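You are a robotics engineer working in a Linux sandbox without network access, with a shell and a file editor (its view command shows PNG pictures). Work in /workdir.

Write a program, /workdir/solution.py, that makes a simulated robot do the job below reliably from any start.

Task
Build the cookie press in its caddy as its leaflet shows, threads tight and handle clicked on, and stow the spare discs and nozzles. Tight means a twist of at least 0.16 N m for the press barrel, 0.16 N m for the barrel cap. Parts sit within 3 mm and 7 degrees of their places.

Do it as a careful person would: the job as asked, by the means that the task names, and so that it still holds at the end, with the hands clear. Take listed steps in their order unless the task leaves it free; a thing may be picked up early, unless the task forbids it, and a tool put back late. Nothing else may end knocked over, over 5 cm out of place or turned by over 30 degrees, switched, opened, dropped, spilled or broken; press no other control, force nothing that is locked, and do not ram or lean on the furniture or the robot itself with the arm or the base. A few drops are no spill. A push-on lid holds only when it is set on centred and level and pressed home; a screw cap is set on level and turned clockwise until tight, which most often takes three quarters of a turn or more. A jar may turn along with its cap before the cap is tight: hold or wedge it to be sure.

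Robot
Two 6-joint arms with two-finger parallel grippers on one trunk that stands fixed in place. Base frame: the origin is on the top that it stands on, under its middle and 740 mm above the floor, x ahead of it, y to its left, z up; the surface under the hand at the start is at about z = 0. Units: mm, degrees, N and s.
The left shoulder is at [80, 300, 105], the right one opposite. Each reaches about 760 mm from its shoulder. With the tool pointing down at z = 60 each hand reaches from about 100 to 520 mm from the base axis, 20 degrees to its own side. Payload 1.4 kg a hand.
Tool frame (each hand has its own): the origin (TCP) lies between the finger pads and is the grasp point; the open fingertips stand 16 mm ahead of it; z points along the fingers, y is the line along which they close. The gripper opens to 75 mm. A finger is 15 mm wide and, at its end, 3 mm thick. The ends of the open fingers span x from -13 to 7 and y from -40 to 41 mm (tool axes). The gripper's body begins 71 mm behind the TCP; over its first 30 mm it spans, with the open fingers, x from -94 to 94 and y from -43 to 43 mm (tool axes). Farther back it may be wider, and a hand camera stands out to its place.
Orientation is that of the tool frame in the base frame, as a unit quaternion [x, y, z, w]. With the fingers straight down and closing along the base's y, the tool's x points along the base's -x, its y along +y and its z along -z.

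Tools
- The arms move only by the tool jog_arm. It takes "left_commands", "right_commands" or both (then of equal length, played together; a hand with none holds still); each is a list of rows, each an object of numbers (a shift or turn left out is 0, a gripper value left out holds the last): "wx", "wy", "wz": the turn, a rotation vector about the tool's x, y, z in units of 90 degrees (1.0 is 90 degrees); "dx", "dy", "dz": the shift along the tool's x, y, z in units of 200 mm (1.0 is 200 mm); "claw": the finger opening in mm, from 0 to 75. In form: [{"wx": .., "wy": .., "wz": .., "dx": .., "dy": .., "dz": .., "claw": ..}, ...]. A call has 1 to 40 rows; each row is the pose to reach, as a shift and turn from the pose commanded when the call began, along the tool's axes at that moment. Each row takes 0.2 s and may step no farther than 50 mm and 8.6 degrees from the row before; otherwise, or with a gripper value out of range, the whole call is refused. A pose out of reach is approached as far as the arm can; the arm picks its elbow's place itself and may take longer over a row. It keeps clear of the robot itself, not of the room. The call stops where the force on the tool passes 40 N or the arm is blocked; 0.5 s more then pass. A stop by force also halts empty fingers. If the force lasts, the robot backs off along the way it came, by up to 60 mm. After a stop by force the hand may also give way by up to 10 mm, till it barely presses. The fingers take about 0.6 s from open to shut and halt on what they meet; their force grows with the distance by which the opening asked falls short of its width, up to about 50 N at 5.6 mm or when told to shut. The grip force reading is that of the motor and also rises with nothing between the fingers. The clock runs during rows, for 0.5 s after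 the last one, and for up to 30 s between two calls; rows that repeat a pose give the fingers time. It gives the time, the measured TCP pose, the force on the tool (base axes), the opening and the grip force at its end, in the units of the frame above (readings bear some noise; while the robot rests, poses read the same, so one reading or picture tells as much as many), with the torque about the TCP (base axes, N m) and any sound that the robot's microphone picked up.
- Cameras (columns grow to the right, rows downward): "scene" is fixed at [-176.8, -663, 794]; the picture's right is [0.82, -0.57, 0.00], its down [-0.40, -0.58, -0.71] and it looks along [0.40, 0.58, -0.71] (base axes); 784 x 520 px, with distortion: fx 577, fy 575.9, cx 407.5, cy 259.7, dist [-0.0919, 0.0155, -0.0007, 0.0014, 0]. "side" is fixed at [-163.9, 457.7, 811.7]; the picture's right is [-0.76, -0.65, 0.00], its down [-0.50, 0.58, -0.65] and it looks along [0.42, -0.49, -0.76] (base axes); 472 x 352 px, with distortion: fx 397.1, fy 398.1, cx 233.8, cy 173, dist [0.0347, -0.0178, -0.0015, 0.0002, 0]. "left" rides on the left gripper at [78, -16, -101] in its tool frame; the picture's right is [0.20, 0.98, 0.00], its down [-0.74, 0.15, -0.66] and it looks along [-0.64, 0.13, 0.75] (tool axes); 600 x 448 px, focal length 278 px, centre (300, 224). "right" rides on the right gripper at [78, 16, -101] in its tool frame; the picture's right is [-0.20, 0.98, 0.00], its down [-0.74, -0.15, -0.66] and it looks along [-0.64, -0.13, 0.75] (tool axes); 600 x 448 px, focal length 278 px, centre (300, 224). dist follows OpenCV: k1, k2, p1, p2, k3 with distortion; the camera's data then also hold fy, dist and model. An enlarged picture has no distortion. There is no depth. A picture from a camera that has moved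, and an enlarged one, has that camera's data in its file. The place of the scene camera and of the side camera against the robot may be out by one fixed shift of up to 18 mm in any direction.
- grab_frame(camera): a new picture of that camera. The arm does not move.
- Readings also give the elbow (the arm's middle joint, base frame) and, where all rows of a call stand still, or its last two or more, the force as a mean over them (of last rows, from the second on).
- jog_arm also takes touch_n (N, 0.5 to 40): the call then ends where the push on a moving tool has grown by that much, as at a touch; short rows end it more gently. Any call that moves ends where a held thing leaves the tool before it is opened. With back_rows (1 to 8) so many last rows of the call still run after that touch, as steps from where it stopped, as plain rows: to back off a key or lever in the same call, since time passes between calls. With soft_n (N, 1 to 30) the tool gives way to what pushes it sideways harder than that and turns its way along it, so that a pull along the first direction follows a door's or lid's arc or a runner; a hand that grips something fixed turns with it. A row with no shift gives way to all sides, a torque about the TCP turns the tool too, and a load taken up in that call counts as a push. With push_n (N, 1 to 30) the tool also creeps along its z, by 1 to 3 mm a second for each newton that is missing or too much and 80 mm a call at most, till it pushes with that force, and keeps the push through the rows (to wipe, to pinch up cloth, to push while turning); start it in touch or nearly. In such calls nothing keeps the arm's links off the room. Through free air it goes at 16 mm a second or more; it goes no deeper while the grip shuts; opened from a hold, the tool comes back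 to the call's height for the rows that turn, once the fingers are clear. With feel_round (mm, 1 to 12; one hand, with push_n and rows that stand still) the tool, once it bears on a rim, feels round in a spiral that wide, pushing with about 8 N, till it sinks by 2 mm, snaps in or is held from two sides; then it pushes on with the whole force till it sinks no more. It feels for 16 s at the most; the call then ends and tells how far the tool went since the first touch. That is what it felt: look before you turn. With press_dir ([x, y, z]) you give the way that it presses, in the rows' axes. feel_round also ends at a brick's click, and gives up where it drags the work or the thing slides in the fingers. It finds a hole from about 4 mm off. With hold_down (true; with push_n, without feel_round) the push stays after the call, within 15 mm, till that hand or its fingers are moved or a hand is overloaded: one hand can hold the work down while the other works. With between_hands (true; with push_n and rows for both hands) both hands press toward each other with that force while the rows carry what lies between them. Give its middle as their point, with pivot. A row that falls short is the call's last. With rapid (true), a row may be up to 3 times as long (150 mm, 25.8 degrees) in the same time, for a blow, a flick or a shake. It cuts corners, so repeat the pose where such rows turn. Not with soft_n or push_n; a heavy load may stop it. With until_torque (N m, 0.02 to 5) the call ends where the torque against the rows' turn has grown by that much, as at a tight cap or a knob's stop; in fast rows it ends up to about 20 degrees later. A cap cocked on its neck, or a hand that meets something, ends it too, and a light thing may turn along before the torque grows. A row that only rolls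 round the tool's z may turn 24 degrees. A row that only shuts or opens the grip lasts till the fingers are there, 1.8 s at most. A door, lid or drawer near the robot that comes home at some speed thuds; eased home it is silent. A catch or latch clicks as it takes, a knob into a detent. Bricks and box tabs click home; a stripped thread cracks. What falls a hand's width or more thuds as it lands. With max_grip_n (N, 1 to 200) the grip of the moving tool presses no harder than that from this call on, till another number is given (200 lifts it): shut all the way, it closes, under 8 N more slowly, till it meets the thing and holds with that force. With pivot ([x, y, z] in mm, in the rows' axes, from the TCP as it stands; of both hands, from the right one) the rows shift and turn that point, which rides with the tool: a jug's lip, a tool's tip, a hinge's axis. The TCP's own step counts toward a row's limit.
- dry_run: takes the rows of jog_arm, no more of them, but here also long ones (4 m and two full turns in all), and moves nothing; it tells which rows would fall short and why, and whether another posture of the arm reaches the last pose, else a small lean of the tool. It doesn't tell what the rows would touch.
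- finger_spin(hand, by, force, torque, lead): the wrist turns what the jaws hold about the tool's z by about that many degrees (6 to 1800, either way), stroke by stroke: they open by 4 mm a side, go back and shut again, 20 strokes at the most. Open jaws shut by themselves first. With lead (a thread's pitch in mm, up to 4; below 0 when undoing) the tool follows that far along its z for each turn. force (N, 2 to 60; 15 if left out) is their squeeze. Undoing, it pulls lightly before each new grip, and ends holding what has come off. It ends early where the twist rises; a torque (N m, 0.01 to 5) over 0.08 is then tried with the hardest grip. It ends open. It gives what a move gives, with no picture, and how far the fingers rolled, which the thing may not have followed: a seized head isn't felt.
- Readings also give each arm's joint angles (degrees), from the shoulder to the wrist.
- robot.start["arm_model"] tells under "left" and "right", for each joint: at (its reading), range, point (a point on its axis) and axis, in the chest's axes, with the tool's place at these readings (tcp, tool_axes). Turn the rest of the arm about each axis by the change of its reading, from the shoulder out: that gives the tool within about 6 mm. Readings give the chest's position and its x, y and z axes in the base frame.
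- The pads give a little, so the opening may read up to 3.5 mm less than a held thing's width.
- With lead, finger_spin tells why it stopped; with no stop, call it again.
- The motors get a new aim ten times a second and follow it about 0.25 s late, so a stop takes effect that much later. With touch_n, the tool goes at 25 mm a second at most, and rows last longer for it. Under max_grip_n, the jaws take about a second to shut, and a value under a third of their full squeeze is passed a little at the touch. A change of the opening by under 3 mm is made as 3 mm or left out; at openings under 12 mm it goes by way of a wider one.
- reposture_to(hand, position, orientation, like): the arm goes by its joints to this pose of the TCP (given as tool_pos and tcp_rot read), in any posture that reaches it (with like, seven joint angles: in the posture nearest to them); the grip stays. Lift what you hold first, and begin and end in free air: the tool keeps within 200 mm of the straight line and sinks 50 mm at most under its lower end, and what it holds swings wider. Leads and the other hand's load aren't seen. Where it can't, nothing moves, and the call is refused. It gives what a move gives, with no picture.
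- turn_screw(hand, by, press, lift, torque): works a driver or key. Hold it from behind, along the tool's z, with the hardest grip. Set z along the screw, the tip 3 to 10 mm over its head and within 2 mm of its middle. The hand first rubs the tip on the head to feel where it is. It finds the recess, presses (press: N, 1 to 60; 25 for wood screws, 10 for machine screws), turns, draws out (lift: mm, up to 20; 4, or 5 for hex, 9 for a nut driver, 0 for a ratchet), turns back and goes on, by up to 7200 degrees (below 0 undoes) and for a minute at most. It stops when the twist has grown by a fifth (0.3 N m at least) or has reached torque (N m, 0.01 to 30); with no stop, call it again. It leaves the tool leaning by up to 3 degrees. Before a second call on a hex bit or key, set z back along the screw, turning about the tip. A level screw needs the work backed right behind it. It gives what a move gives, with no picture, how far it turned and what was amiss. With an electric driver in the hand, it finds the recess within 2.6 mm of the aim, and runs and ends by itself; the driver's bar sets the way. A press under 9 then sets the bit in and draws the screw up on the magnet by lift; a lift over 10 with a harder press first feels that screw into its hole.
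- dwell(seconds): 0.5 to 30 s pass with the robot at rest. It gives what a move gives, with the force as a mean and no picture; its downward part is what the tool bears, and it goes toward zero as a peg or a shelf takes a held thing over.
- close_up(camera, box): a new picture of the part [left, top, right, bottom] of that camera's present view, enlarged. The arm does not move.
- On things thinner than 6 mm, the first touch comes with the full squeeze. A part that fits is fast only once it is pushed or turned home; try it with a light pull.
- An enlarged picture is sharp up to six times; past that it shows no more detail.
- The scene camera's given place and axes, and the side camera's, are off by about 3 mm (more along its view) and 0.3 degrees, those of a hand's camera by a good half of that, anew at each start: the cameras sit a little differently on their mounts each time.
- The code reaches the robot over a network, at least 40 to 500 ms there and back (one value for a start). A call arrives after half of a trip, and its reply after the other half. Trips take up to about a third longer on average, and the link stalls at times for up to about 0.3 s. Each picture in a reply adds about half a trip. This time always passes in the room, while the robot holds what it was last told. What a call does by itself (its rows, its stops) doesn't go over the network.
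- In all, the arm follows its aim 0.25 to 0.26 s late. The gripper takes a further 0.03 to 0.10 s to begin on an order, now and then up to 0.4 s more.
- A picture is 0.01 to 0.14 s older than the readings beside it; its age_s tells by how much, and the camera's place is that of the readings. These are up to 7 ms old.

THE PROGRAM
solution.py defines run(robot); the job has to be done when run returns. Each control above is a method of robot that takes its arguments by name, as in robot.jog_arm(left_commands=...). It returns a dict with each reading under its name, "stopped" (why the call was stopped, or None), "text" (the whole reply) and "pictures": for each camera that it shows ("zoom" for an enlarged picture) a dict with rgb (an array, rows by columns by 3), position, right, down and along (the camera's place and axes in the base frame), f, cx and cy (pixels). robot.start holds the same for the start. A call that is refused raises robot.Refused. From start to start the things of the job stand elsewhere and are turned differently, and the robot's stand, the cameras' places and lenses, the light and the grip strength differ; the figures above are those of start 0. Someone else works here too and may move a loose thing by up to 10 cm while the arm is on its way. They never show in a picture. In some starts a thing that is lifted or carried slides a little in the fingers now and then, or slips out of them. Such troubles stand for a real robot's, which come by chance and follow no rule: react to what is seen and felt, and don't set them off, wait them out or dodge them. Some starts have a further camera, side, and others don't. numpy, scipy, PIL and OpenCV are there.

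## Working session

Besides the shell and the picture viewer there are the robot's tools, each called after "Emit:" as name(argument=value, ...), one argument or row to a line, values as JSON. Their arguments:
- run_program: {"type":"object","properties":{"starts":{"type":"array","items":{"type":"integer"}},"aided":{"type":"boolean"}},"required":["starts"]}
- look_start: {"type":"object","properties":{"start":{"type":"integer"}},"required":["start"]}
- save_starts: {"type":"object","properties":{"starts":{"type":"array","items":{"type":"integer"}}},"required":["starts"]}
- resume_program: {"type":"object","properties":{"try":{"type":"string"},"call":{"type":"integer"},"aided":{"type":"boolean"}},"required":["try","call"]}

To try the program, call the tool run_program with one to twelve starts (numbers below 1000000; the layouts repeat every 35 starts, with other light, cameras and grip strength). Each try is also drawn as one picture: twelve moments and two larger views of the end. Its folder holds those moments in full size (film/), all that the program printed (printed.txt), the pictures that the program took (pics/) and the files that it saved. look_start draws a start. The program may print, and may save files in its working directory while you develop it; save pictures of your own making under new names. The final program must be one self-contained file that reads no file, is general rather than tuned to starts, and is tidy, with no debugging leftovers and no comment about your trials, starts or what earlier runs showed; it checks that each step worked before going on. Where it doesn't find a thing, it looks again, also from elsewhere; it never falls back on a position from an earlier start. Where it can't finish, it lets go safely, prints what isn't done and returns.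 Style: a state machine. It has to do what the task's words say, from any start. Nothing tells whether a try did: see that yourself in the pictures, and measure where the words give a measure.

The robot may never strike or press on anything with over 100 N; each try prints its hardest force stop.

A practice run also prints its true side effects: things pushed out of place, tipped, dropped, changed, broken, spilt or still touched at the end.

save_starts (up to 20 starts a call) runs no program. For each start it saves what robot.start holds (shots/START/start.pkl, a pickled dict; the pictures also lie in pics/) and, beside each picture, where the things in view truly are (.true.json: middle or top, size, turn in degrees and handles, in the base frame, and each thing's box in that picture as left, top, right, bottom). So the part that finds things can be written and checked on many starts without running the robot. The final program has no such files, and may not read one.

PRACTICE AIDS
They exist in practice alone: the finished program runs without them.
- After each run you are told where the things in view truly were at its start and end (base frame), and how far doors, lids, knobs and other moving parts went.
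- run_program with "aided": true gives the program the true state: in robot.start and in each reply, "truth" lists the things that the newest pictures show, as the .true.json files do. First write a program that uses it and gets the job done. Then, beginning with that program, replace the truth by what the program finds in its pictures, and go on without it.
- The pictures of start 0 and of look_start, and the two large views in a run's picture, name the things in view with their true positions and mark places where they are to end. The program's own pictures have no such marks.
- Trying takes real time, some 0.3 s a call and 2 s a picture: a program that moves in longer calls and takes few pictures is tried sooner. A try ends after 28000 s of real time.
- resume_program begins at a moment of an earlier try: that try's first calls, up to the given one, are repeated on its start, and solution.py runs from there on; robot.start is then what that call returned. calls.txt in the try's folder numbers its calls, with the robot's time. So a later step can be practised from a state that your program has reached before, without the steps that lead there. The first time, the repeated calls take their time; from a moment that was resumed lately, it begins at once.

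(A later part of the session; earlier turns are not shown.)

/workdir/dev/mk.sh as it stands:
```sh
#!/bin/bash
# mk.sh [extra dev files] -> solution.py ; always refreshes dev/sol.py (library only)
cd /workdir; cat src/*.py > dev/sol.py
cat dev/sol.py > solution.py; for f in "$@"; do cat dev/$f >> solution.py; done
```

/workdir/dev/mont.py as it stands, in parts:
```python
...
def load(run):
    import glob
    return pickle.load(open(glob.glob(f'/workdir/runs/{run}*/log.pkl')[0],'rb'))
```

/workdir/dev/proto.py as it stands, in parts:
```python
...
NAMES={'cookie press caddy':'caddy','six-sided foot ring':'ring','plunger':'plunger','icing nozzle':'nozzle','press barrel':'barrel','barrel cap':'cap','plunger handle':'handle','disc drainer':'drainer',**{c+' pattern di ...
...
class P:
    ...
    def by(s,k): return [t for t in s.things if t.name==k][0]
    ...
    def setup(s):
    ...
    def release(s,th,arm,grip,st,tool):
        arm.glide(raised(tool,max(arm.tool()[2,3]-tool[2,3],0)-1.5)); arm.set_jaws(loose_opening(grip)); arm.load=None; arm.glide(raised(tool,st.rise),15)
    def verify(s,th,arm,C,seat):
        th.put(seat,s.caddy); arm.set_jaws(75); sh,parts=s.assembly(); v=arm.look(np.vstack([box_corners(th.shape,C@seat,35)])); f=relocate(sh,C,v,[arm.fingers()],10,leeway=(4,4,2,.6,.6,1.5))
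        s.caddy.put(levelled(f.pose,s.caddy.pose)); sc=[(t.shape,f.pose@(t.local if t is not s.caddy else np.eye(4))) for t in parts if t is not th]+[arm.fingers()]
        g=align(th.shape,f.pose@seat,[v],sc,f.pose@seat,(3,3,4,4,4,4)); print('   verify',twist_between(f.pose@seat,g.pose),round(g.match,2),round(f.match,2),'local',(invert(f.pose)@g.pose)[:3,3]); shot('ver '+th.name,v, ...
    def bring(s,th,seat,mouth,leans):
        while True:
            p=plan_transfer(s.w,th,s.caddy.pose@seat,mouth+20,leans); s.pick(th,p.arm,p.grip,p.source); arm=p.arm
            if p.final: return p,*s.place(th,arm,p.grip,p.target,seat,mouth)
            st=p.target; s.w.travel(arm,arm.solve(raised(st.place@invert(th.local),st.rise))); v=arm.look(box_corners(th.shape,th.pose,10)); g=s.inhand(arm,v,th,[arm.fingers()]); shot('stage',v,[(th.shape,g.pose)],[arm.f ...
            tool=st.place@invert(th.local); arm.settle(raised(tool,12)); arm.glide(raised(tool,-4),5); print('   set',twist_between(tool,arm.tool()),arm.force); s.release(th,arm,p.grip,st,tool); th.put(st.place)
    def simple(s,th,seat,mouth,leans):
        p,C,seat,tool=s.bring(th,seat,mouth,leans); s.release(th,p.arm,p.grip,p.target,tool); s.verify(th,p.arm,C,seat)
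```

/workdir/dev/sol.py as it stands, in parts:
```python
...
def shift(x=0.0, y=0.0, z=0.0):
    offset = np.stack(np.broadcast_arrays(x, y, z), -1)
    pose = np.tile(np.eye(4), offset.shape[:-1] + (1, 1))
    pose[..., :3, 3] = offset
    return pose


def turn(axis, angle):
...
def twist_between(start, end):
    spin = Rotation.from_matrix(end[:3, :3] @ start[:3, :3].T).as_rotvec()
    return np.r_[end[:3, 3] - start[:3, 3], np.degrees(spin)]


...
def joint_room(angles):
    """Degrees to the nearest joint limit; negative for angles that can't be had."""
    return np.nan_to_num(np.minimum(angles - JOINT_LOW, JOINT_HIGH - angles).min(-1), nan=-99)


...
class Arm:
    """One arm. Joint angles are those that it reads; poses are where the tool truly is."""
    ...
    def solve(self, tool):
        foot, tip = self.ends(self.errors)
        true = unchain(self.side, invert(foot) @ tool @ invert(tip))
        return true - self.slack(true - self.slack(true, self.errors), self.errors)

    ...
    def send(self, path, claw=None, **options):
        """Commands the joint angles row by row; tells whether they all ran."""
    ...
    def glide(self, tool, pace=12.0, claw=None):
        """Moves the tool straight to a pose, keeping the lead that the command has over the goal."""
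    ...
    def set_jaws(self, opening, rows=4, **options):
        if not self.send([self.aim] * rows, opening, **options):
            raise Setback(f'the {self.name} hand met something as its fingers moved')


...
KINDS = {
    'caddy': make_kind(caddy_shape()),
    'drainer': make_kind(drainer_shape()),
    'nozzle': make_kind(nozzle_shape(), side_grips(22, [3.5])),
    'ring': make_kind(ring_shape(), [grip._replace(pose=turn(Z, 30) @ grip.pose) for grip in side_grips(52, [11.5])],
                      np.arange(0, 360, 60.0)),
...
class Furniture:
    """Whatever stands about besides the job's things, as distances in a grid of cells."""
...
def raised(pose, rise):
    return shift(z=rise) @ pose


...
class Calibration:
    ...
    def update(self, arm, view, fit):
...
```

```bash
cd /workdir; cat dev/util.py dev/mont.py dev/dm.py dev/fake.py dev/t_plan.py; cat dev/lay.txt | head -60; ls runs runs/011 runs/011/*
```

```text
import os,pickle,glob,json
_s=''.join(open(f).read() for f in sorted(glob.glob('/workdir/src/*.py')))
if open('/workdir/dev/sol.py').read()!=_s: open('/workdir/dev/sol.py','w').write(_s)
from sol import *
from mont import mont,load
np.set_printoptions(suppress=True,linewidth=200,precision=2)
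def campose(p): return frame(np.array([p['right'],p['down'],p['along']]).T,p['position'])
def rawview(p): return View(p,campose(p))
def readpose(r,h): return frame(Rotation.from_quat(r[h+'_tcp_rot']).as_matrix(),r[h+'_tool_pos'])
def overlay(items,v,scene=[],s=1,crop=None,gamma=0.7):
    im=(255*(np.clip(v.rgb,0,255)/255)**gamma).astype(np.uint8); D=[]
    for sh,T in items:
        P,n,e=outline(sh,T,v,[x for x in scene if x[1] is not T])
        if len(P): uv=v.project(carry(T,P)); D+=list(zip(uv,nearest_edges(v,uv,n,e,0.8)[1]>0.5))
    o=np.zeros(2)
    if crop and D:
        uv=np.array([d[0] for d in D]); c=(uv.max(0)+uv.min(0))/2; w=(uv.max(0)-uv.min(0)).max()+24; s=crop/w; o=c-w/2
        im=cv2.warpAffine(im,np.array([[s,0,-o[0]*s],[0,s,-o[1]*s]]),(crop,crop),flags=cv2.INTER_CUBIC)
    elif s!=1: im=cv2.warpAffine(im,np.array([[s,0,0],[0,s,0.]]),tuple((v.size*s).astype(int)),flags=cv2.INTER_CUBIC)
    for uv,ok in D: cv2.circle(im,tuple(((uv-o)*s*8).round().astype(int)),8,(0,255,0) if ok else (255,0,255),-1,cv2.LINE_AA,3)
    return im
def score(sh,T,v,scene,w):
    P,n,e=outline(sh,T,v,scene)
    return nearest_edges(v,v.project(carry(T,P)),n,e,w)[1].mean() if len(P) else 0
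def climb(f,d,keys,steps):
    "coordinate search; f(d) -> score"
    best=f(d)
    for st in steps:
        for k in keys:
            for sg in(1,-1):
                while True:
                    d2=dict(d); d2[k]+=sg*st; s=f(d2)
                    if s>best+1e-4: d,best=d2,s
                    else: break
    return d,best
import pickle,sys,numpy as np,cv2
from PIL import Image
def mont(ims,cols,path='/workdir/dev/m.png',scale=1.0):
    h=max(i.shape[0] for i in ims); w=max(i.shape[1] for i in ims)
    rows=(len(ims)+cols-1)//cols
    M=np.zeros((rows*h,cols*w,3),np.uint8)
    for k,i in enumerate(ims):
        if i.ndim==2: i=np.dstack([i]*3)
        M[k//cols*h:k//cols*h+i.shape[0],k%cols*w:k%cols*w+i.shape[1]]=i
    if scale!=1: M=cv2.resize(M,None,fx=scale,fy=scale,interpolation=cv2.INTER_AREA)
    Image.fromarray(M).save(path)
def load(run):
    import glob
    return pickle.load(open(glob.glob(f'/workdir/runs/{run}*/log.pkl')[0],'rb'))
import sys,glob,numpy as np
from PIL import Image
from mont import mont
d=glob.glob(f'/workdir/runs/{sys.argv[1]}*')[0]; ims=[np.array(Image.open(f'{d}/d{int(i):03d}.jpg')) for i in sys.argv[2:]]
mont(ims,3 if len(ims)>4 else 2,scale=0.85 if len(ims)>4 else 1)
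from util import *
import time
NAMES={'cookie press caddy':'caddy','six-sided foot ring':'ring','plunger':'plunger','icing nozzle':'nozzle','press barrel':'barrel','barrel cap':'cap','plunger handle':'handle','disc drainer':'drainer',**{c+' pattern disc':c for c in('red',*SLOTS)}}
def truepose(t):
    k=NAMES[t['name']]; c=np.array(t['centre']); R=turn(Z,t['yaw'])
    if k in SLOTS or k=='red': return shift(*c)@R@turn(X,t['tilt'])
    if k=='drainer': return shift(c[0],c[1],0)@R
    return shift(*c)@R@turn(Y,t['tilt'])@shift(z=-t['size'][2]/2)
def truths(s):
    out=[]
    for f in glob.glob(f'/workdir/shots/{s}/pics/*.true.json'):
        for t in json.load(open(f))['things']:
            if not any(o['name']==t['name'] and o['centre']==t['centre'] for o in out): out.append(t)
    return out
class FakeRobot:
    def __init__(s,n): s.start=pickle.load(open(f'/workdir/shots/{n}/start.pkl','rb'))
def fakeworld(n):
    r=FakeRobot(n); arms=[Arm(r,'left',1),Arm(r,'right',-1)]; things=[]
    for t in truths(n):
        if t['name'] in NAMES and NAMES[t['name']]!='drainer': th=Thing(NAMES[t['name']]); th.put(truepose(t)); things.append(th)
    red=[t for t in things if t.name=='red'][0]; d=Thing('drainer'); d.put(red.pose@shift(0,45,-18)); things.append(d)
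    w=World(arms,things); P=w.furniture.places; cy=[t for t in things if t.name=='caddy'][0].pose[1,3]
    x0=max([480]+[t.middle[0]+50 for t in things if abs(t.middle[1]-cy)<220])
    w.furniture.fill((np.abs(P[...,1]-cy)<200)&(P[...,2]<250)&(P[...,0]>x0+0.58*P[...,2]))
    for a in arms: a.angles=a.goal=a.aim=REST.copy()
    return w
from fake import *
import sys
for n in (map(int,sys.argv[1:]) if sys.argv[1:] else range(35)):
    t0=time.time(); w=fakeworld(n); by=lambda k:[t for t in w.things if t.name==k]; C=by('caddy')[0]; out=[]
    steps=[(by(c)[0],shift(*SLOTS[c],34)@turn(X,90),34,(90,90)) for c in SLOTS]+[(t,shift(*p,14),34,(-30,50)) for t,p in zip(by('nozzle'),PEGS)]
    steps+=[(by('ring')[0],shift(z=14),30,(-30,50)),(by('red')[0],shift(z=42),30,(-30,40)),(by('barrel')[0],shift(z=33),35,(-15,30)),(by('plunger')[0],shift(z=44),128,(0,60)),(by('cap')[0],shift(z=145),72,(0,50)),(by('handle')[0],shift(z=187),32,(0,50))]
    for th,seat,lift,leans in steps:
        s=th.name[:3]+':'
        for k in range(3):
            p=plan_transfer(w,th,C.pose@seat,lift,leans,w.arms)
            if p is None: s+='NONE'; break
            s+=f'{p.arm.name[0]}{p.grip.lean}/{p.cost:.0f}'+('' if p.final else '>')
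            if p.final: break
            th.put(p.target.place)
        th.put(seat,C); out.append(s)
    print(n,f'{time.time()-t0:.0f}s',' '.join(out),flush=True)
0 True cap(427,-373) blue(387,121) caddy(308,-163 y-109 t0) drilled rail(350,390) green(448,77) N(125,173) N(151,86) N(172,332) N(482,266) plunger(250,-516) hdl(438,-264) barrel(211,-401 y-179 t93) purple(430,134) red(348,79 y-73 t0) ring(147,-150) yellow(405,63)
1 True cap(143,-381) blue(379,85) caddy(283,-197 y-89 t0) green(413,18) N(111,-139) N(183,-290) N(220,58) N(385,193) plunger(332,-618) hdl(207,-591) barrel(417,-209 y6 t93) purple(424,77) red(325,65 y-100 t0) ring(348,-412) square post(370,370) yellow(369,25)
2 True cap(402,-420) blue(362,211) caddy(210,-105 y-41 t0) disc drainer(367,183 y-69 t0) green(425,171) N(191,118) N(232,311) N(341,61) N(509,249) plunger(409,-21) hdl(401,-312) barrel(421,-167 y108 t93) purple(404,227) red(325,166 y-69 t0) ring(166,-368) yellow(383,155)
3 True cap(117,-100) blue(364,259) caddy(291,-5 y-90 t0) disc drainer(361,230 y-87 t0) green(413,201) N(114,94) N(187,64) N(366,325) N(408,380) plunger(442,-271) hdl(199,-346) barrel(404,42 y-92 t93) purple(409,261) red(316,228 y-87 t0) ring(239,-229) yellow(368,199)
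4 True cap(173,-106) blue(399,287) caddy(294,6 y-87 t0) disc drainer(395,259 y-90 t0) green(445,227) N(200,396) N(346,360) N(380,-35) N(401,116) plunger(412,-255) hdl(172,-227) barrel(446,-160 y179 t93) purple(444,287) red(350,259 y-90 t0) ring(140,41) yellow(400,227)
5 True cap(255,-236) blue(424,303) caddy(250,1 y-129 t0) disc drainer(415,276 y-97 t0) green(461,238) N(162,231) N(304,195) N(436,167) N(480,6) plunger(419,-120) hdl(484,-288) barrel(226,-371 y-93 t93) purple(468,298) red(371,281 y-97 t0) ring(350,-292) yellow(417,244)
6 True cap(529,-371) blue(387,220) caddy(337,-72 y17 t0) disc drainer(383,192 y-88 t0) green(434,162) N(114,-1) N(291,95) N(411,52) N(615,175) plunger(431,-233) hdl(192,-415) barrel(179,-232 y121 t93) purple(432,222) red(338,190 y-88 t0) ring(267,-498) yellow(389,160)
7 True cap(187,-371) blue(270,240) caddy(267,-21 y31 t0) disc drainer(268,212 y-86 t0) drilled rail(300,440) green(320,184) N(-14,204) N(392,193) N(412,315) plunger(173,-188) hdl(343,-272) barrel(447,-436 y2 t93) purple(315,244) red(223,208 y-86 t0) ring(293,-375) yellow(275,181)
8 True cap(375,-530) blue(334,-29) caddy(280,-318 y169 t0) green(378,-90) N(56,-100) N(158,126) N(195,-91) N(210,32) plunger(282,-639) hdl(294,-476) barrel(101,-514 y120 t93) purple(379,-30) red(283,-57 y-91 t0) ring(562,-645) square post(370,270) yellow(333,-89)
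9 True cap(177,-190) blue(336,163) caddy(290,-122 y-91 t0) drilled rail(350,390) green(380,101) N(93,86) N(184,197) N(192,112) N(441,68) plunger(438,-168) hdl(362,-526) barrel(426,-68 y177 t93) purple(381,161) red(286,136 y-92 t0) ring(172,4) yellow(335,103)
10 True cap(318,-46) blue(334,237) caddy(154,-16 y-91 t0) disc drainer(326,209 y-96 t0) green(372,172) N(11,73) N(185,318) N(254,343) N(401,-21) plunger(148,-213) hdl(323,-244) barrel(198,-347 y-42 t93) purple(378,232) red(281,214 y-96 t0) ring(375,-161) yellow(327,177)
11 True cap(159,-306) blue(336,110) caddy(311,-266 y-84 t0) green(352,37) N(112,14) N(156,-192) N(287,-49) N(447,-7) plunger(385,-593) hdl(269,-618) barrel(468,-324 y64 t93) purple(377,91) red(279,105 y-115 t0) ring(103,-479) square post(370,370) yellow(311,56)
12 True cap(106,-167) blue(330,319) caddy(313,37 y-88 t0) disc drainer(327,290 y-85 t0) green(380,263) N(193,98) N(455,329) N(456,257) N(516,452) plunger(501,-315) hdl(387,-334) barrel(354,-203 y143 t93) purple(375,323) red(283,286 y-85 t0) ring(105,23) yellow(335,259)
13 True cap(186,-322) blue(388,288) caddy(267,2 y-88 t0) disc drainer(381,260 y-94 t0) green(429,225) N(121,53) N(136,-33) N(381,24) N(384,155) plunger(80,-56) hdl(234,-234) barrel(359,-203 y-176 t93) purple(433,285) red(336,263 y-94 t0) ring(375,-401) yellow(384,228)
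14 True cap(192,-77) blue(403,278) caddy(300,-20 y-90 t0) disc drainer(405,249 y-77 t0) green(461,229) N(106,426) N(149,39) N(287,310) N(448,31) plunger(307,-342) hdl(308,-228) barrel(444,-220 y-126 t93) purple(447,288) red(361,239 y-77 t0) ring(420,-349) yellow(417,219)
15 True cap(411,-247) blue(387,197) caddy(300,-120 y-90 t0) drilled rail(350,390) green(445,150) N(95,97) N(214,-118) N(260,236) N(367,318) plunger(139,-432) hdl(125,-113) barrel(427,-45 y-99 t93) purple(431,208) red(345,158 y-77 t0) ring(238,-418) yellow(401,139)
16 True cap(116,-25) blue(379,232) caddy(339,-49 y-101 t0) disc drainer(375,203 y-88 t0) green(427,173) N(185,229) N(257,247) N(268,348) N(595,183) plunger(203,-428) hdl(347,-347) barrel(214,-54 y71 t93) purple(424,233) red(331,201 y-88 t0) ring(442,-411) yellow(382,172)
17 True cap(114,-170) blue(407,275) caddy(256,36 y177 t0) disc drainer(400,247 y-94 t0) green(447,212) N(144,256) N(175,180) N(439,365) N(557,283) plunger(383,-311) hdl(259,-315) barrel(384,-170 y145 t93) purple(452,272) red(355,250 y-94 t0) ring(248,-146) yellow(402,215)
18 True cap(237,-161) blue(406,354) caddy(242,36 y166 t0) disc drainer(398,326 y-95 t0) green(446,290) N(155,191) N(222,296) N(413,164) N(548,312) plunger(308,218) hdl(323,-226) barrel(514,-289 y-133 t93) purple(450,350) red(354,330 y-95 t0) ring(223,-282) yellow(401,294)
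19 True cap(380,-143) blue(376,511) caddy(333,199 y-87 t0) green(422,452) N(73,521) N(157,305) N(169,214) N(257,585) plunger(220,-69) hdl(515,-59) barrel(163,91 y163 t93) purple(421,512) red(327,482 y-89 t0) screw knob(230,770) ring(240,-226) yellow(377,451)
20 True cap(66,-468) blue(403,74) caddy(344,-201 y-87 t0) green(437,7) N(191,-205) N(210,181) N(237,-42) N(441,173) plunger(269,-458) hdl(234,-353) barrel(388,-489 y48 t93) purple(448,66) red(349,55 y-100 t0) ring(464,-262) square post(370,370) yellow(393,15)
21 True cap(430,-222) blue(386,441) caddy(343,63 y1 t0) disc drainer(379,413 y-93 t0) green(427,379) N(259,244) N(259,415) N(390,153) N(468,260) plunger(235,-62) hdl(394,-53) barrel(134,-119 y125 t93) purple(431,439) red(334,416 y-93 t0) ring(376,227) yellow(382,381)
22 True cap(181,-301) blue(371,225) caddy(233,-56 y-88 t0) disc drainer(359,199 y-105 t0) green(400,156) N(42,113) N(120,-16) N(230,235) N(418,26) plunger(377,-289) hdl(347,-429) barrel(365,-121 y131 t93) purple(415,214) red(316,210 y-105 t0) ring(100,-158) yellow(356,167)
23 True cap(371,-534) blue(382,88) caddy(291,-208 y-88 t0) green(448,52) N(207,-172) N(228,224) N(392,194) N(398,-198) plunger(310,-442) hdl(110,-464) barrel(436,-350 y-7 t93) purple(423,106) red(348,42 y-66 t0) ring(156,-294) square post(370,370) yellow(407,33)
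24 True cap(221,-704) blue(320,-99) caddy(309,-403 y-90 t0) green(337,-172) N(146,-84) N(423,3) N(424,-458) N(587,-98) plunger(443,-668) hdl(362,-690) barrel(32,-642 y118 t93) purple(361,-117) red(263,-105 y-114 t0) ring(187,-552) square post(370,170) yellow(296,-154)
25 True cap(295,-138) blue(370,341) caddy(228,85 y13 t0) disc drainer(368,313 y-84 t0) green(420,286) N(194,275) N(225,228) N(226,481) N(558,261) plunger(364,-407) hdl(282,-330) barrel(459,-281 y139 t93) purple(415,346) red(323,308 y-84 t0) ring(177,-229) yellow(376,282)
26 True cap(217,86) blue(399,176) caddy(327,-127 y-5 t0) disc drainer(389,149 y-101 t0) green(432,108) N(123,32) N(271,375) N(282,310) N(324,19) plunger(290,-236) hdl(235,-21) barrel(346,-371 y-82 t93) purple(443,167) red(344,157 y-101 t0) ring(196,-295) yellow(387,117)
27 True cap(426,-492) blue(269,-222) caddy(304,-513 y-85 t0) green(292,-293) N(163,-471) N(386,-202) N(426,-182) N(441,-298) plunger(503,-798) hdl(410,-611) barrel(93,-585 y115 t93) purple(312,-236) red(213,-232 y-109 t0) ring(109,-835) slate base(330,300) yellow(250,-278)
28 True cap(239,-337) blue(380,167) caddy(309,-103 y-94 t0) drilled rail(350,390) green(422,104) N(181,-56) N(191,139) N(257,169) N(400,272) plunger(136,-353) hdl(476,-381) barrel(350,-359 y131 t93) purple(425,164) red(329,141 y-94 t0) ring(444,-101) yellow(377,107)
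29 True cap(393,-206) blue(370,61) caddy(187,-131 y-97 t0) green(423,8) N(134,195) N(314,-174) N(369,164) N(483,-174) plunger(200,-520) hdl(154,-393) barrel(360,-329 y24 t93) purple(414,68) red(324,26 y-82 t0) ring(474,-290) square post(370,370) yellow(378,2)
30 True cap(413,30) blue(375,254) caddy(295,-60 y-91 t0) disc drainer(369,226 y-93 t0) green(417,191) N(142,180) N(184,-86) N(256,291) N(310,362) plunger(116,-124) hdl(404,-383) barrel(366,-269 y176 t93) purple(420,251) red(324,228 y-93 t0) ring(187,-242) yellow(372,194)
31 True cap(387,103) blue(314,306) caddy(243,-19 y-98 t0) disc drainer(300,281 y-109 t0) green(337,234) N(53,151) N(128,-98) N(245,412) N(348,399) plunger(323,-439) hdl(242,-266) barrel(375,-293 y-15 t93) purple(357,291) red(258,296 y-109 t0) ring(386,-128) yellow(294,249)
32 True cap(182,-431) blue(393,234) caddy(278,-164 y-95 t0) disc drainer(388,206 y-90 t0) green(438,175) N(136,154) N(232,338) N(313,393) N(543,263) plunger(514,-374) hdl(91,-41) barrel(506,-275 y-169 t93) purple(438,235) red(343,206 y-90 t0) ring(327,80) yellow(393,174)
33 True cap(425,-163) blue(312,219) caddy(300,-120 y-90 t0) drilled rail(350,390) green(351,155) N(115,-97) N(217,-32) N(304,92) N(411,-65) plunger(449,-434) hdl(273,-446) barrel(187,-252 y-62 t93) purple(357,215) red(259,195 y-95 t0) ring(427,-311) yellow(306,159)
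34 True cap(123,-30) blue(352,221) caddy(311,-60 y-97 t0) disc drainer(338,196 y-108 t0) green(375,150) N(115,84) N(192,153) N(209,6) N(479,301) plunger(122,-393) hdl(332,-266) barrel(389,-424 y-1 t93) purple(394,207) red(295,210 y-108 t0) ring(436,-191) yellow(333,164)
runs:
003_start0
004_start0
005_start0
006_start0
007_start12
007_start3
007_start4
008_start4
009_start12
010_start10
011_start3ls: cannot access 'runs/011': No such file or directory
ls: cannot access 'runs/011/*': No such file or directory
```

View /workdir/start0/pics/000_scene.png

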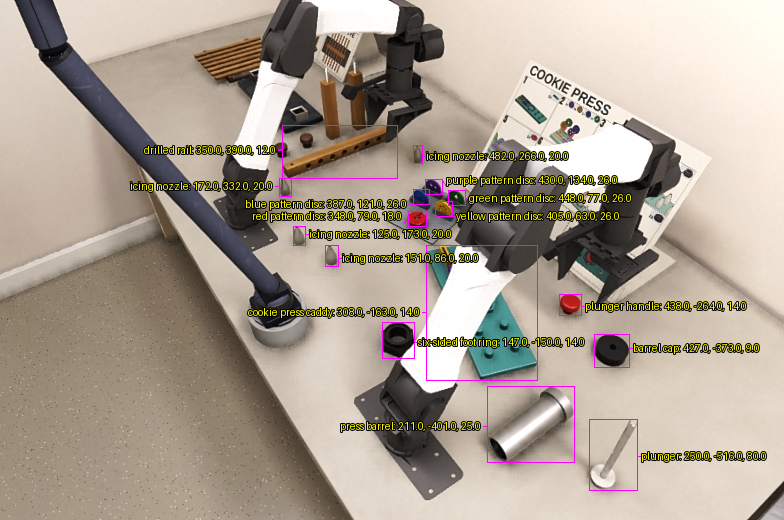

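```bash
cd /workdir; ls runs/011_start3 | head -20; head -12 runs/011_start3/calls.txt | cut -c1-200; tail -5 runs/011_start3/calls.txt | cut -c1-200; tail -30 runs/011_start3/printed.txt | cut -c1-220; du -sh runs; df -h . | tail -1
```

```text
calls.txt
d000.jpg
d001.jpg
d002.jpg
d003.jpg
d004.jpg
d005.jpg
d006.jpg
d007.jpg
d008.jpg
d009.jpg
d010.jpg
d011.jpg
d012.jpg
d013.jpg
d014.jpg
d015.jpg
d016.jpg
d017.jpg
d018.jpg
1 1.3 s reposture_to
2 2.3 s jog_arm
3 4.9 s jog_arm
4 6.6 s jog_arm
5 7.4 s reposture_to
6 8.5 s jog_arm
7 11.1 s jog_arm
8 12.7 s jog_arm
9 19.3 s jog_arm
10 20.1 s jog_arm
11 20.2 s close_up
12 26.5 s jog_arm
276 404.3 s jog_arm
277 406.2 s jog_arm
278 407.8 s jog_arm
279 407.9 s close_up
280 408.2 s grab_frame
pick red left 0 [10.2 -1.  -0.5  0.  -0.1 -4. ] 0.69
   grip 38.4 50.9 [-0.1  0.1 -2.1 -0.2  0.1  0. ] [ 0.4 -0.2  0.2]
   caddy [-1.  -0.3 -0.3  0.1 -0.2 -0.1] 0.5
   inhand [-1.7  0.6 -0.5  0.1 -1.2  0. ] 0.67
   caddy [-0.3 -0.  -0.2  0.   0.1 -0. ] 0.49
   inhand [ 0.3  0.1 -0.4  0.1  0.3  0. ] 0.68
   settled [ 0.6  0.2 -0.  -0.1 -0.   0.1]
   down 3 [ 0.   0.9  3.4 -0.1  0.1  0.1] [ 0.5 -0.2  1.5] [-0. -0. -0.] []
   down -5 [-0.1  0.7  2.9 -0.1  0.1  0.1] [ 4.  -3.7  7. ] [-0. -0.  0.] []
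   verify [ 0.3 -0.5 -1.2 -0.5 -0.  -0. ] 0.7 0.58 local [ 0.5  0.3 40.8]
   TRUTH red [ 1.  0. 41.] tilt 0 yaw -126.0 caddy [291.0, -5.0, 14.0] -90.0 {}
pick barrel left 90 [ 9.  -2.1 -0.1 -0.   0.  -0.6] 0.79
   grip 41.2 51.3 [-0.2  0.2 -1.7  0.3  0.3  0. ] [-1.1  1.   0.1]
   inhand [-1.2  0.3 -2.   0.   0.1 -0. ] 0.76
   set [-0.1 -0.2 -0.1  0.2 -0.  -0. ] [0.8 0.8 4.9]
pick barrel left 60 [-0.4 -1.3  1.1 -0.   0.   0.3] 0.79
   grip 41.2 51.1 [-0.1 -0.1 -0.9 -0.1 -0.   0. ] [ 0.3  0.2 -0.4]
   inhand [ 0.4  0.3 -0.2 -0.1  0.1  0.2] 0.77
   set [ 0.3 -1.6  0.9 -0.8 -0.2 -0. ] [ 1.   0.3 -0.4]
pick barrel left 20 [ 0.5 -0.7 -0.4 -0.  -0.3  4.4] 0.75
   grip 41.5 50.7 [ 0.3 -0.1 -0.1 -0.  -0.2 -0.1] [ 0.2 -0.7  1.5]
   caddy [ 2.1  0.6  0.2  0.2 -0.5  0.3] 0.64
   inhand [-0.   0.1  1.2  0.   2.2  0. ] 0.76
   caddy [-1.3 -1.  -0.4 -0.3 -0.1 -0.4] 0.59
   inhand [-0.  -0.  -0.1 -0.1 -0.1  0. ] 0.76
   settled [ 0.   0.1  0.8  0.1 -0.2  0.1]
   down 3 [ 0.4  0.1  4.6  0.1 -0.2  0.1] [-0.1 -0.6 -0.3] [0. 0. 0.] []
   down -5 [ 2.3 -0.2  3.3 -0.4 -0.9 -0.2] [-0.3  0.6  2.2] [0.1 0.1 0. ] []
   verify [ 0.2 -0.2  0.6 -0.2 -0.3  0. ] 0.76 0.74 local [ 0.2  0.2 35.6]
   TRUTH barrel [ 0.   0.  38.5] tilt 0 yaw 118.0 caddy [291.0, -5.0, 14.0] -90.0 {}
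470M	runs
/dev/vda        252G  2.0G   80G   3% /
```

```bash
cd /workdir; cat > dev/ck.py <<'EOF'
import pickle, io, glob
class Counting:
    def __init__(s,robot,n=0): s._r=robot; s.n=n; s.start=robot.start; s.Refused=robot.Refused; s.last=None
    def __getattr__(s,k):
        f=getattr(s._r,k)
        def g(**kw):
            s.n+=1; s.last=f(**kw); return s.last
        return g
def _ids():
    d={id(k):('kind',n) for n,k in KINDS.items()}; d.update({id(k.shape):('shape',n) for n,k in KINDS.items()}); return d
def save_state(obj,robot,tag):
    ids=_ids()
    class Pk(pickle.Pickler):
        def persistent_id(s,o):
            if isinstance(o,Counting): return ('robot',0)
            if isinstance(o,type) and globals().get(o.__name__) is o and o.__module__==Arm.__module__: return ('cls',o.__name__)
            if isinstance(o,np.ndarray) and o.shape==Furniture.CELLS+(3,): return ('places',0)
            return ids.get(id(o))
    import gzip
    with gzip.open(f'ck_{robot.n}_{tag}.pkl','wb',compresslevel=1) as f: Pk(f).dump(obj)
    print('CHECKPOINT',tag,'call',robot.n)
def load_state(path,robot):
    class Un(pickle.Unpickler):
        def persistent_load(s,p):
            if p[0]=='places': return Furniture.CORNER+Furniture.CELL*np.moveaxis(np.indices(Furniture.CELLS),0,-1)
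            return robot if p[0]=='robot' else globals()[p[1]] if p[0]=='cls' else KINDS[p[1]] if p[0]=='kind' else KINDS[p[1]].shape
    import gzip
    path=glob.glob(path)[0]
    if robot is not None: robot.n=int(path.split('ck_')[1].split('_')[0])
    return Un(gzip.open(path,'rb')).load()
EOF
cat > dev/x3.py <<'EOF'
def run(robot):
    robot=Counting(robot); s=P(robot); s.setup()
    s.simple(s.by('ring'),shift(z=14),9,(-30,20))
    s.simple(s.by('red'),shift(z=41),3,(-30,40))
    save_state(s,robot,'red')
    th=s.by('barrel'); s.tmp=s.bring(th,shift(z=38.5),8,(-15,30))
    save_state(s,robot,'barrelheld')
    p,C,seat,tool=s.tmp; s.release(th,p.arm,p.grip,p.target,tool); s.verify(th,p.arm,C,seat)
    save_state(s,robot,'barrelon')
EOF
dev/mk.sh ck.py proto.py x3.py
```

```text
(no output)
```

Emit:
run_program(
  starts=[4],
  aided=true,
)

```text
start 4: the program ran to its end; ended at 245 s after 166 calls; force stops 0; side effects: none; picture: runs/012_start4/film.png
truly, at the start (base frame, mm): cookie press caddy middle [294.0, 6.0, 14.0], turned -87.0 degrees; six-sided foot ring middle [140.0, 41.0, 14.0], turned -119.0 degrees; red pattern disc middle [350.0, 259.0, 18.0], turned -90.0 degrees; green pattern disc middle [445.0, 227.0, 26.0], turned -90.0 degrees; blue pattern disc middle [399.0, 287.0, 26.0], turned -90.0 degrees; yellow pattern disc middle [400.0, 227.0, 26.0], turned -90.0 degrees; purple pattern disc middle [444.0, 287.0, 26.0], turned -90.0 degrees; plunger middle [412.0, -255.0, 80.0], turned 55.0 degrees; icing nozzle middle [200.0, 396.0, 20.0], turned -176.0 degrees; icing nozzle middle [346.0, 360.0, 20.0], turned -57.0 degrees; icing nozzle middle [401.0, 116.0, 20.0], turned -39.0 degrees; icing nozzle middle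 [380.0, -35.0, 20.0], turned -82.0 degrees; press barrel middle [446.0, -160.0, 25.0], turned 179.0 degrees; barrel cap middle [173.0, -106.0, 9.0], turned 86.0 degrees; plunger handle middle [172.0, -227.0, 14.0], turned -172.0 degrees; disc drainer middle [395.0, 259.0, 10.0], turned -90.0 degrees
truly, at the end (base frame, mm): cookie press caddy middle [294.0, 6.0, 14.0], turned -87.0 degrees; six-sided foot ring middle [294.0, 6.0, 28.0], turned -87.0 degrees; red pattern disc middle [293.0, 9.0, 43.0], turned -134.0 degrees; green pattern disc middle [445.0, 227.0, 26.0], turned -90.0 degrees; blue pattern disc middle [399.0, 287.0, 26.0], turned -90.0 degrees; yellow pattern disc middle [400.0, 227.0, 26.0], turned -90.0 degrees; purple pattern disc middle [444.0, 287.0, 26.0], turned -90.0 degrees; plunger middle [412.0, -255.0, 80.0], turned 55.0 degrees; icing nozzle middle [200.0, 396.0, 20.0], turned -176.0 degrees; icing nozzle middle [346.0, 360.0, 20.0], turned -57.0 degrees; icing nozzle middle [401.0, 116.0, 20.0], turned -39.0 degrees; icing nozzle middle [380.0, -35.0, 20.0], turned -82.0 degrees; press barrel middle [294.0, 6.0, 101.0], turned 47.0 degrees; barrel cap middle [173.0, -106.0, 9.0], turned 86.0 degrees; plunger handle middle [172.0, -227.0, 14.0], turned -172.0 degrees; disc drainer middle [395.0, 259.0, 10.0], turned -90.0 degrees
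3.  -29.  104.   72.  133. -102.] [-2.3  1.2 -1.7 -0.   0.1  0.2] 0.71 True
[-0.3  0.2  0.4  1.5  1.1  3.   0.   0.1  0.   0.5  1.3 -0.   0.6 -0.5 -0.3 -0.  -1.4 -0.   0.2  0.  -0.1  0.1 -0.1  0. ]
pick ring left 0 [-5.9 -0.  -0.8 -0.  -0.1 -0.7] 0.69
   grip 51.1 57.1 [-0.6  1.1 -1.8  0.3  0.1  0.3] [ 0.  -0.8  1.1]
   caddy [ 0.8  0.4 -0.2  0.1  0.   0.1] 0.75
   inhand [-1.7 -0.  -2.1 -0.1 -1.9 -0.1] 0.39
   caddy [-0.4  0.1  0.   0.1  0.  -0.1] 0.73
   inhand [ 4.   0.  -3.1 -0.2  4.6  0.3] 0.3
   settled [ 1.8 -0.1  0.7 -0.3 -0.3  0.1]
   down 3 [ 1.4 -2.4 11.2 -0.7 -0.6 -0.1] [ 1.2 -3.   3.6] [ 0.1 -0.1 -0. ] []
   down -5 [ 1.4 -2.2 10.8 -1.2 -0.9 -0. ] [-0.5 -2.4  6.9] [ 0.1 -0.1  0. ] []
   verify [-2.2  1.7  7.3  1.6  3.7  2.5] 0.46 0.6 local [-1.8 -2.2 21.3]
   TRUTH ring [-0.   1.8 20.4] tilt 13 yaw -86.0 caddy [294.0, 6.0, 14.0] -87.0 {}
pick red left 0 [-2.4 -1.8 -0.5 -0.  -0.   3. ] 0.7
   grip 38.1 57.0 [-0.2  0.5 -0.6  0.1  0.1 -0.2] [-0.7  0.2  0.8]
   caddy [-0.8  0.6 -0.   0.3  0.3 -0.2] 0.52
   inhand [-0.9  0.2 -0.1 -0.2 -0.2 -0. ] 0.7
   caddy [ 0.7  0.   0.2 -0.   0.   0.1] 0.55
   inhand [ 0.1 -0.1 -0.3  0.1 -0.7  0. ] 0.71
   settled [-0.4 -0.   3.5 -0.3 -0.1 -0. ]
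   down 3 [-1.3 -0.3  8.9 -0.2  0.  -0. ] [-1.7  1.8  8.4] [-0.2  0.  -0. ] []
   down -5 [-0.8 -0.   8.7 -0.2  0.  -0. ] [ 2.1 -1.  13.7] [-0.3  0.1 -0. ] []
   verify [-2.1  2.4  5.6 -6.8 -3.7  0. ] 0.69 0.52 local [-2.5 -2.  46.6]
   TRUTH red [-2.1 -1.9 48. ] tilt 8 yaw -130.0 caddy [294.0, 6.0, 14.0] -87.0 {}
CHECKPOINT red call 106
pick barrel left -45 [-8.6 -4.1  0.2 -0.  -0.1 -0.8] 0.83
   grip 40.9 57.0 [-0.   0.  -1.3 -0.3 -0.2 -0.1] [ 1.2 -1.7  1. ]
   inhand [-7.3  0.6  2.9  0.4 -2.   0.4] 0.61
   set [ 1.2 -1.2 -2.5 -0.3 -0.2 -0.2] [0.5 1.  0.2]
pick barrel left 20 [ 2.1 -2.1  0.1  0.1 -0.1  0.4] 0.77
   grip 42.0 56.8 [ 0.3 -0.1 -0.6 -0.1  0.2  0.2] [ 0.  -0.2  0.2]
   caddy [ 0.4  0.5  0.9 -0.1  0.5  0. ] 0.61
   inhand [-0.4  0.2  0.1 -0.3  2.2  0.1] 0.79
   caddy [ 0.2 -1.  -0.6  0.1 -0.3 -0. ] 0.6
   inhand [-0.  -0.1  0.1  0.   0.1 -0. ] 0.77
   settled [-0.7  0.6 -0.1  0.4  0.  -0.2]
   down 3 [ 1.2 -1.7  7.6 -0.4 -0.4 -0.1] [-0.2 -0.9  2.7] [-0.  0.  0.] []
   down -5 [ 0.6 -1.   7.  -0.8 -0.6 -0.1] [ 0.5 -0.1  5.7] [-0.   0.1 -0. ] []
CHECKPOINT barrelheld call 160
   verify [ 0.2 -0.1 -1.6  0.3  0.4  0.1] 0.8 0.76 local [ 0.1  0.2 36.9]
   TRUTH barrel [-0.   0.  38.5] tilt 0 yaw 47.0 caddy [294.0, 6.0, 14.0] -87.0 {}
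CHECKPOINT barrelon call 166
```

```bash
cd /workdir; cat > dev/x4.py <<'EOF'
def tr(s,arm,name,extra=''):
    T={t['name']:t for t in s.robot.grab_frame(camera='scene')['truth']}; C=T['cookie press caddy']
    t=[t for n,t in T.items() if NAMES.get(n)==name][0]
    print(extra,'z',t['centre'][2],'yaw',t['yaw'],'tilt',t['tilt'],'caddy',C['centre'][:2],C['yaw'],'F',arm.force,'T',np.round(arm.torque,2).tolist(),arm.reading['stopped'],[v for k,v in arm.reading.items() if 'sound' in k])
def run(robot):
    robot=Counting(robot); s=load_state('/workdir/runs/012*/ck_160_*',robot)
    p,C,seat,tool=s.tmp; arm=p.arm; th=s.by('barrel'); ax=(C@seat)[:3,3]
    about=lambda a:shift(*ax)@turn(Z,a)@shift(*-ax)
    A=np.arange(-180,181,10); print([(a,int(joint_room(arm.solve(about(a)@tool)))) for a in A if joint_room(arm.solve(about(a)@tool))>0])
    ok=[a for a in A if joint_room(arm.solve(about(a)@raised(tool,-4)))>3 and abs(a)<=60]; hi,lo=max(ok),min(ok)
    a=0; dz=0
    for stroke in range(6):
        while a>lo:
            a-=10; dz=arm.tool()[2,3]-tool[2,3]
            path=arm.solve(np.array([about(a+k)@raised(tool,dz-6) for k in (5,0,0)]))
            good=arm.send(path); arm.goal=arm.aim
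            e=twist_between(about(a)@tool,arm.tool())
            tr(s,arm,'barrel',f'{stroke} {a} {e}')
            if not good or abs(e[5])>8: print(arm.reading['text']); return
        arm.glide(about(a)@raised(tool,dz)); arm.set_jaws(56)
        path=arm.solve(np.array([about(k)@raised(tool,dz) for k in (*np.arange(a,hi,6),hi,hi)])); arm.send(path); arm.goal=arm.aim; a=hi
        arm.set_jaws(0,6)
EOF
dev/mk.sh ck.py proto.py x4.py
```

```text
(no output)
```

Emit:
resume_program(
  try="012_start4",
  call=160,
  aided=true,
)

```text
start 4: the program ran to its end; ended at 385 s after 156 calls; force stops 0; side effects: press barrel is still touched; picture: runs/013_start4/film.png
truly, at the start (base frame, mm): cookie press caddy middle [294.0, 6.0, 14.0], turned -87.0 degrees; six-sided foot ring middle [140.0, 41.0, 14.0], turned -119.0 degrees; red pattern disc middle [350.0, 259.0, 18.0], turned -90.0 degrees; green pattern disc middle [445.0, 227.0, 26.0], turned -90.0 degrees; blue pattern disc middle [399.0, 287.0, 26.0], turned -90.0 degrees; yellow pattern disc middle [400.0, 227.0, 26.0], turned -90.0 degrees; purple pattern disc middle [444.0, 287.0, 26.0], turned -90.0 degrees; plunger middle [412.0, -255.0, 80.0], turned 55.0 degrees; icing nozzle middle [200.0, 396.0, 20.0], turned -176.0 degrees; icing nozzle middle [346.0, 360.0, 20.0], turned -57.0 degrees; icing nozzle middle [401.0, 116.0, 20.0], turned -39.0 degrees; icing nozzle middle [380.0, -35.0, 20.0], turned -82.0 degrees; press barrel middle [446.0, -160.0, 25.0], turned 179.0 degrees; barrel cap middle [173.0, -106.0, 9.0], turned 86.0 degrees; plunger handle middle [172.0, -227.0, 14.0], turned -172.0 degrees; disc drainer middle [395.0, 259.0, 10.0], turned -90.0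 degrees
truly, at the end (base frame, mm): cookie press caddy middle [294.0, 6.0, 14.0], turned -87.0 degrees; six-sided foot ring middle [294.0, 6.0, 28.0], turned 151.0 degrees; red pattern disc middle [294.0, 6.0, 41.0], turned 100.0 degrees; green pattern disc middle [445.0, 227.0, 26.0], turned -90.0 degrees; blue pattern disc middle [399.0, 287.0, 26.0], turned -90.0 degrees; yellow pattern disc middle [400.0, 227.0, 26.0], turned -90.0 degrees; purple pattern disc middle [444.0, 287.0, 26.0], turned -90.0 degrees; plunger middle [412.0, -255.0, 80.0], turned 55.0 degrees; icing nozzle middle [200.0, 396.0, 20.0], turned -176.0 degrees; icing nozzle middle [346.0, 360.0, 20.0], turned -57.0 degrees; icing nozzle middle [401.0, 116.0, 20.0], turned -39.0 degrees; icing nozzle middle [380.0, -35.0, 20.0], turned -82.0 degrees; press barrel middle [294.0, 6.0, 97.0], turned 119.0 degrees; barrel cap middle [173.0, -106.0, 9.0], turned 86.0 degrees; plunger handle middle [172.0, -227.0, 14.0], turned -172.0 degrees; disc drainer middle [395.0, 259.0, 10.0], turned -90.0 degrees
[294.0, 6.0] -87.0 F [-0.1  0.2  3.9] T [0.14, 0.08, 0.07] None []
4 -10 [-1.5 -0.4  7.4 -0.  -0.6  0.4] z 98.0 yaw -72.0 tilt 1 caddy [294.0, 6.0] -87.0 F [ 0.8 -0.6  3.4] T [0.15, 0.1, 0.03] None []
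4 -20 [-1.1 -0.2  7.4 -0.1 -0.6  0.5] z 98.0 yaw -82.0 tilt 1 caddy [294.0, 6.0] -87.0 F [ 0.6 -1.7  4.4] T [0.13, 0.05, 0.08] None []
4 -30 [-0.7  0.1  6.7 -0.3 -0.4  0.6] z 98.0 yaw -92.0 tilt 0 caddy [294.0, 6.0] -87.0 F [-3.8  2.9  0.9] T [0.14, 0.01, 0.08] None []
4 -40 [-0.8 -0.1  6.7 -0.3 -0.4  0.5] z 98.0 yaw -102.0 tilt 0 caddy [294.0, 6.0] -87.0 F [-1.7  1.   1.6] T [0.09, 0.0, 0.03] None []
4 -50 [-1.1 -0.3  6.7 -0.3 -0.4  0.6] z 98.0 yaw -112.0 tilt 0 caddy [294.0, 6.0] -87.0 F [-0.9  1.   2.2] T [0.09, 0.01, 0.01] None []
4 -60 [-0.9 -0.1  6.4 -0.3 -0.4  0.8] z 98.0 yaw -122.0 tilt 0 caddy [294.0, 6.0] -87.0 F [-3.7  2.2  1.7] T [0.11, -0.06, 0.05] None []
5 50 [-1.4  0.9  7.5 -0.1 -0.5  0.1] z 98.0 yaw -132.0 tilt 1 caddy [294.0, 6.0] -87.0 F [ 0.5 -1.4  3.6] T [0.15, 0.1, 0.07] None []
5 40 [-1.1  0.9  7.3  0.  -0.6  0.1] z 98.0 yaw -142.0 tilt 1 caddy [294.0, 6.0] -87.0 F [-0.2 -1.   3.3] T [0.15, 0.13, 0.07] None []
5 30 [-1.1  0.4  7.2  0.1 -0.3  0.2] z 98.0 yaw -151.0 tilt 1 caddy [294.0, 6.0] -87.0 F [ 0.7 -1.1  3.6] T [0.18, 0.06, 0.05] None []
5 20 [-0.9  0.6  6.7  0.2 -0.3  0.3] z 98.0 yaw -161.0 tilt 1 caddy [294.0, 6.0] -87.0 F [-0.1 -1.3  4. ] T [0.15, 0.07, 0.0] None []
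5 10 [-1.2  0.5  6.6 -0.1 -0.7  0.2] z 98.0 yaw -171.0 tilt 1 caddy [294.0, 6.0] -87.0 F [-0.3 -1.2  5.2] T [0.19, 0.06, 0.02] None []
5 0 [-0.6  0.9  6.5 -0.  -0.7  0.3] z 97.0 yaw 179.0 tilt 1 caddy [294.0, 6.0] -87.0 F [-2.3  1.9  1. ] T [0.13, 0.06, -0.02] None []
5 -10 [-0.7  0.3  6.1 -0.1 -0.5  0.5] z 97.0 yaw 169.0 tilt 0 caddy [294.0, 6.0] -87.0 F [-1.8  2.2  1.2] T [0.11, 0.04, 0.09] None []
5 -20 [-0.8 -0.1  6.3  0.1 -0.7  0.7] z 97.0 yaw 159.0 tilt 0 caddy [294.0, 6.0] -87.0 F [ 0.8 -0.8  3.3] T [0.1, -0.01, 0.05] None []
5 -30 [-1.   0.1  6.2 -0.2 -0.8  0.6] z 97.0 yaw 149.0 tilt 0 caddy [294.0, 6.0] -87.0 F [-1.8  0.4  1.7] T [0.08, 0.02, 0.02] None []
5 -40 [-0.4  0.4  5.9 -0.3 -0.6  0.4] z 97.0 yaw 139.0 tilt 0 caddy [294.0, 6.0] -87.0 F [-2.2  1.5  1. ] T [0.08, -0.08, 0.04] None []
5 -50 [-0.6  0.   6.  -0.4 -0.5  0.6] z 97.0 yaw 129.0 tilt 0 caddy [294.0, 6.0] -87.0 F [-2.5  2.1  2.6] T [0.07, -0.07, 0.05] None []
5 -60 [-0.6 -0.4  6.  -0.2 -0.4  0.5] z 97.0 yaw 119.0 tilt 0 caddy [294.0, 6.0] -87.0 F [-1.8  0.8  1.4] T [-0.05, -0.03, 0.04] None []
```

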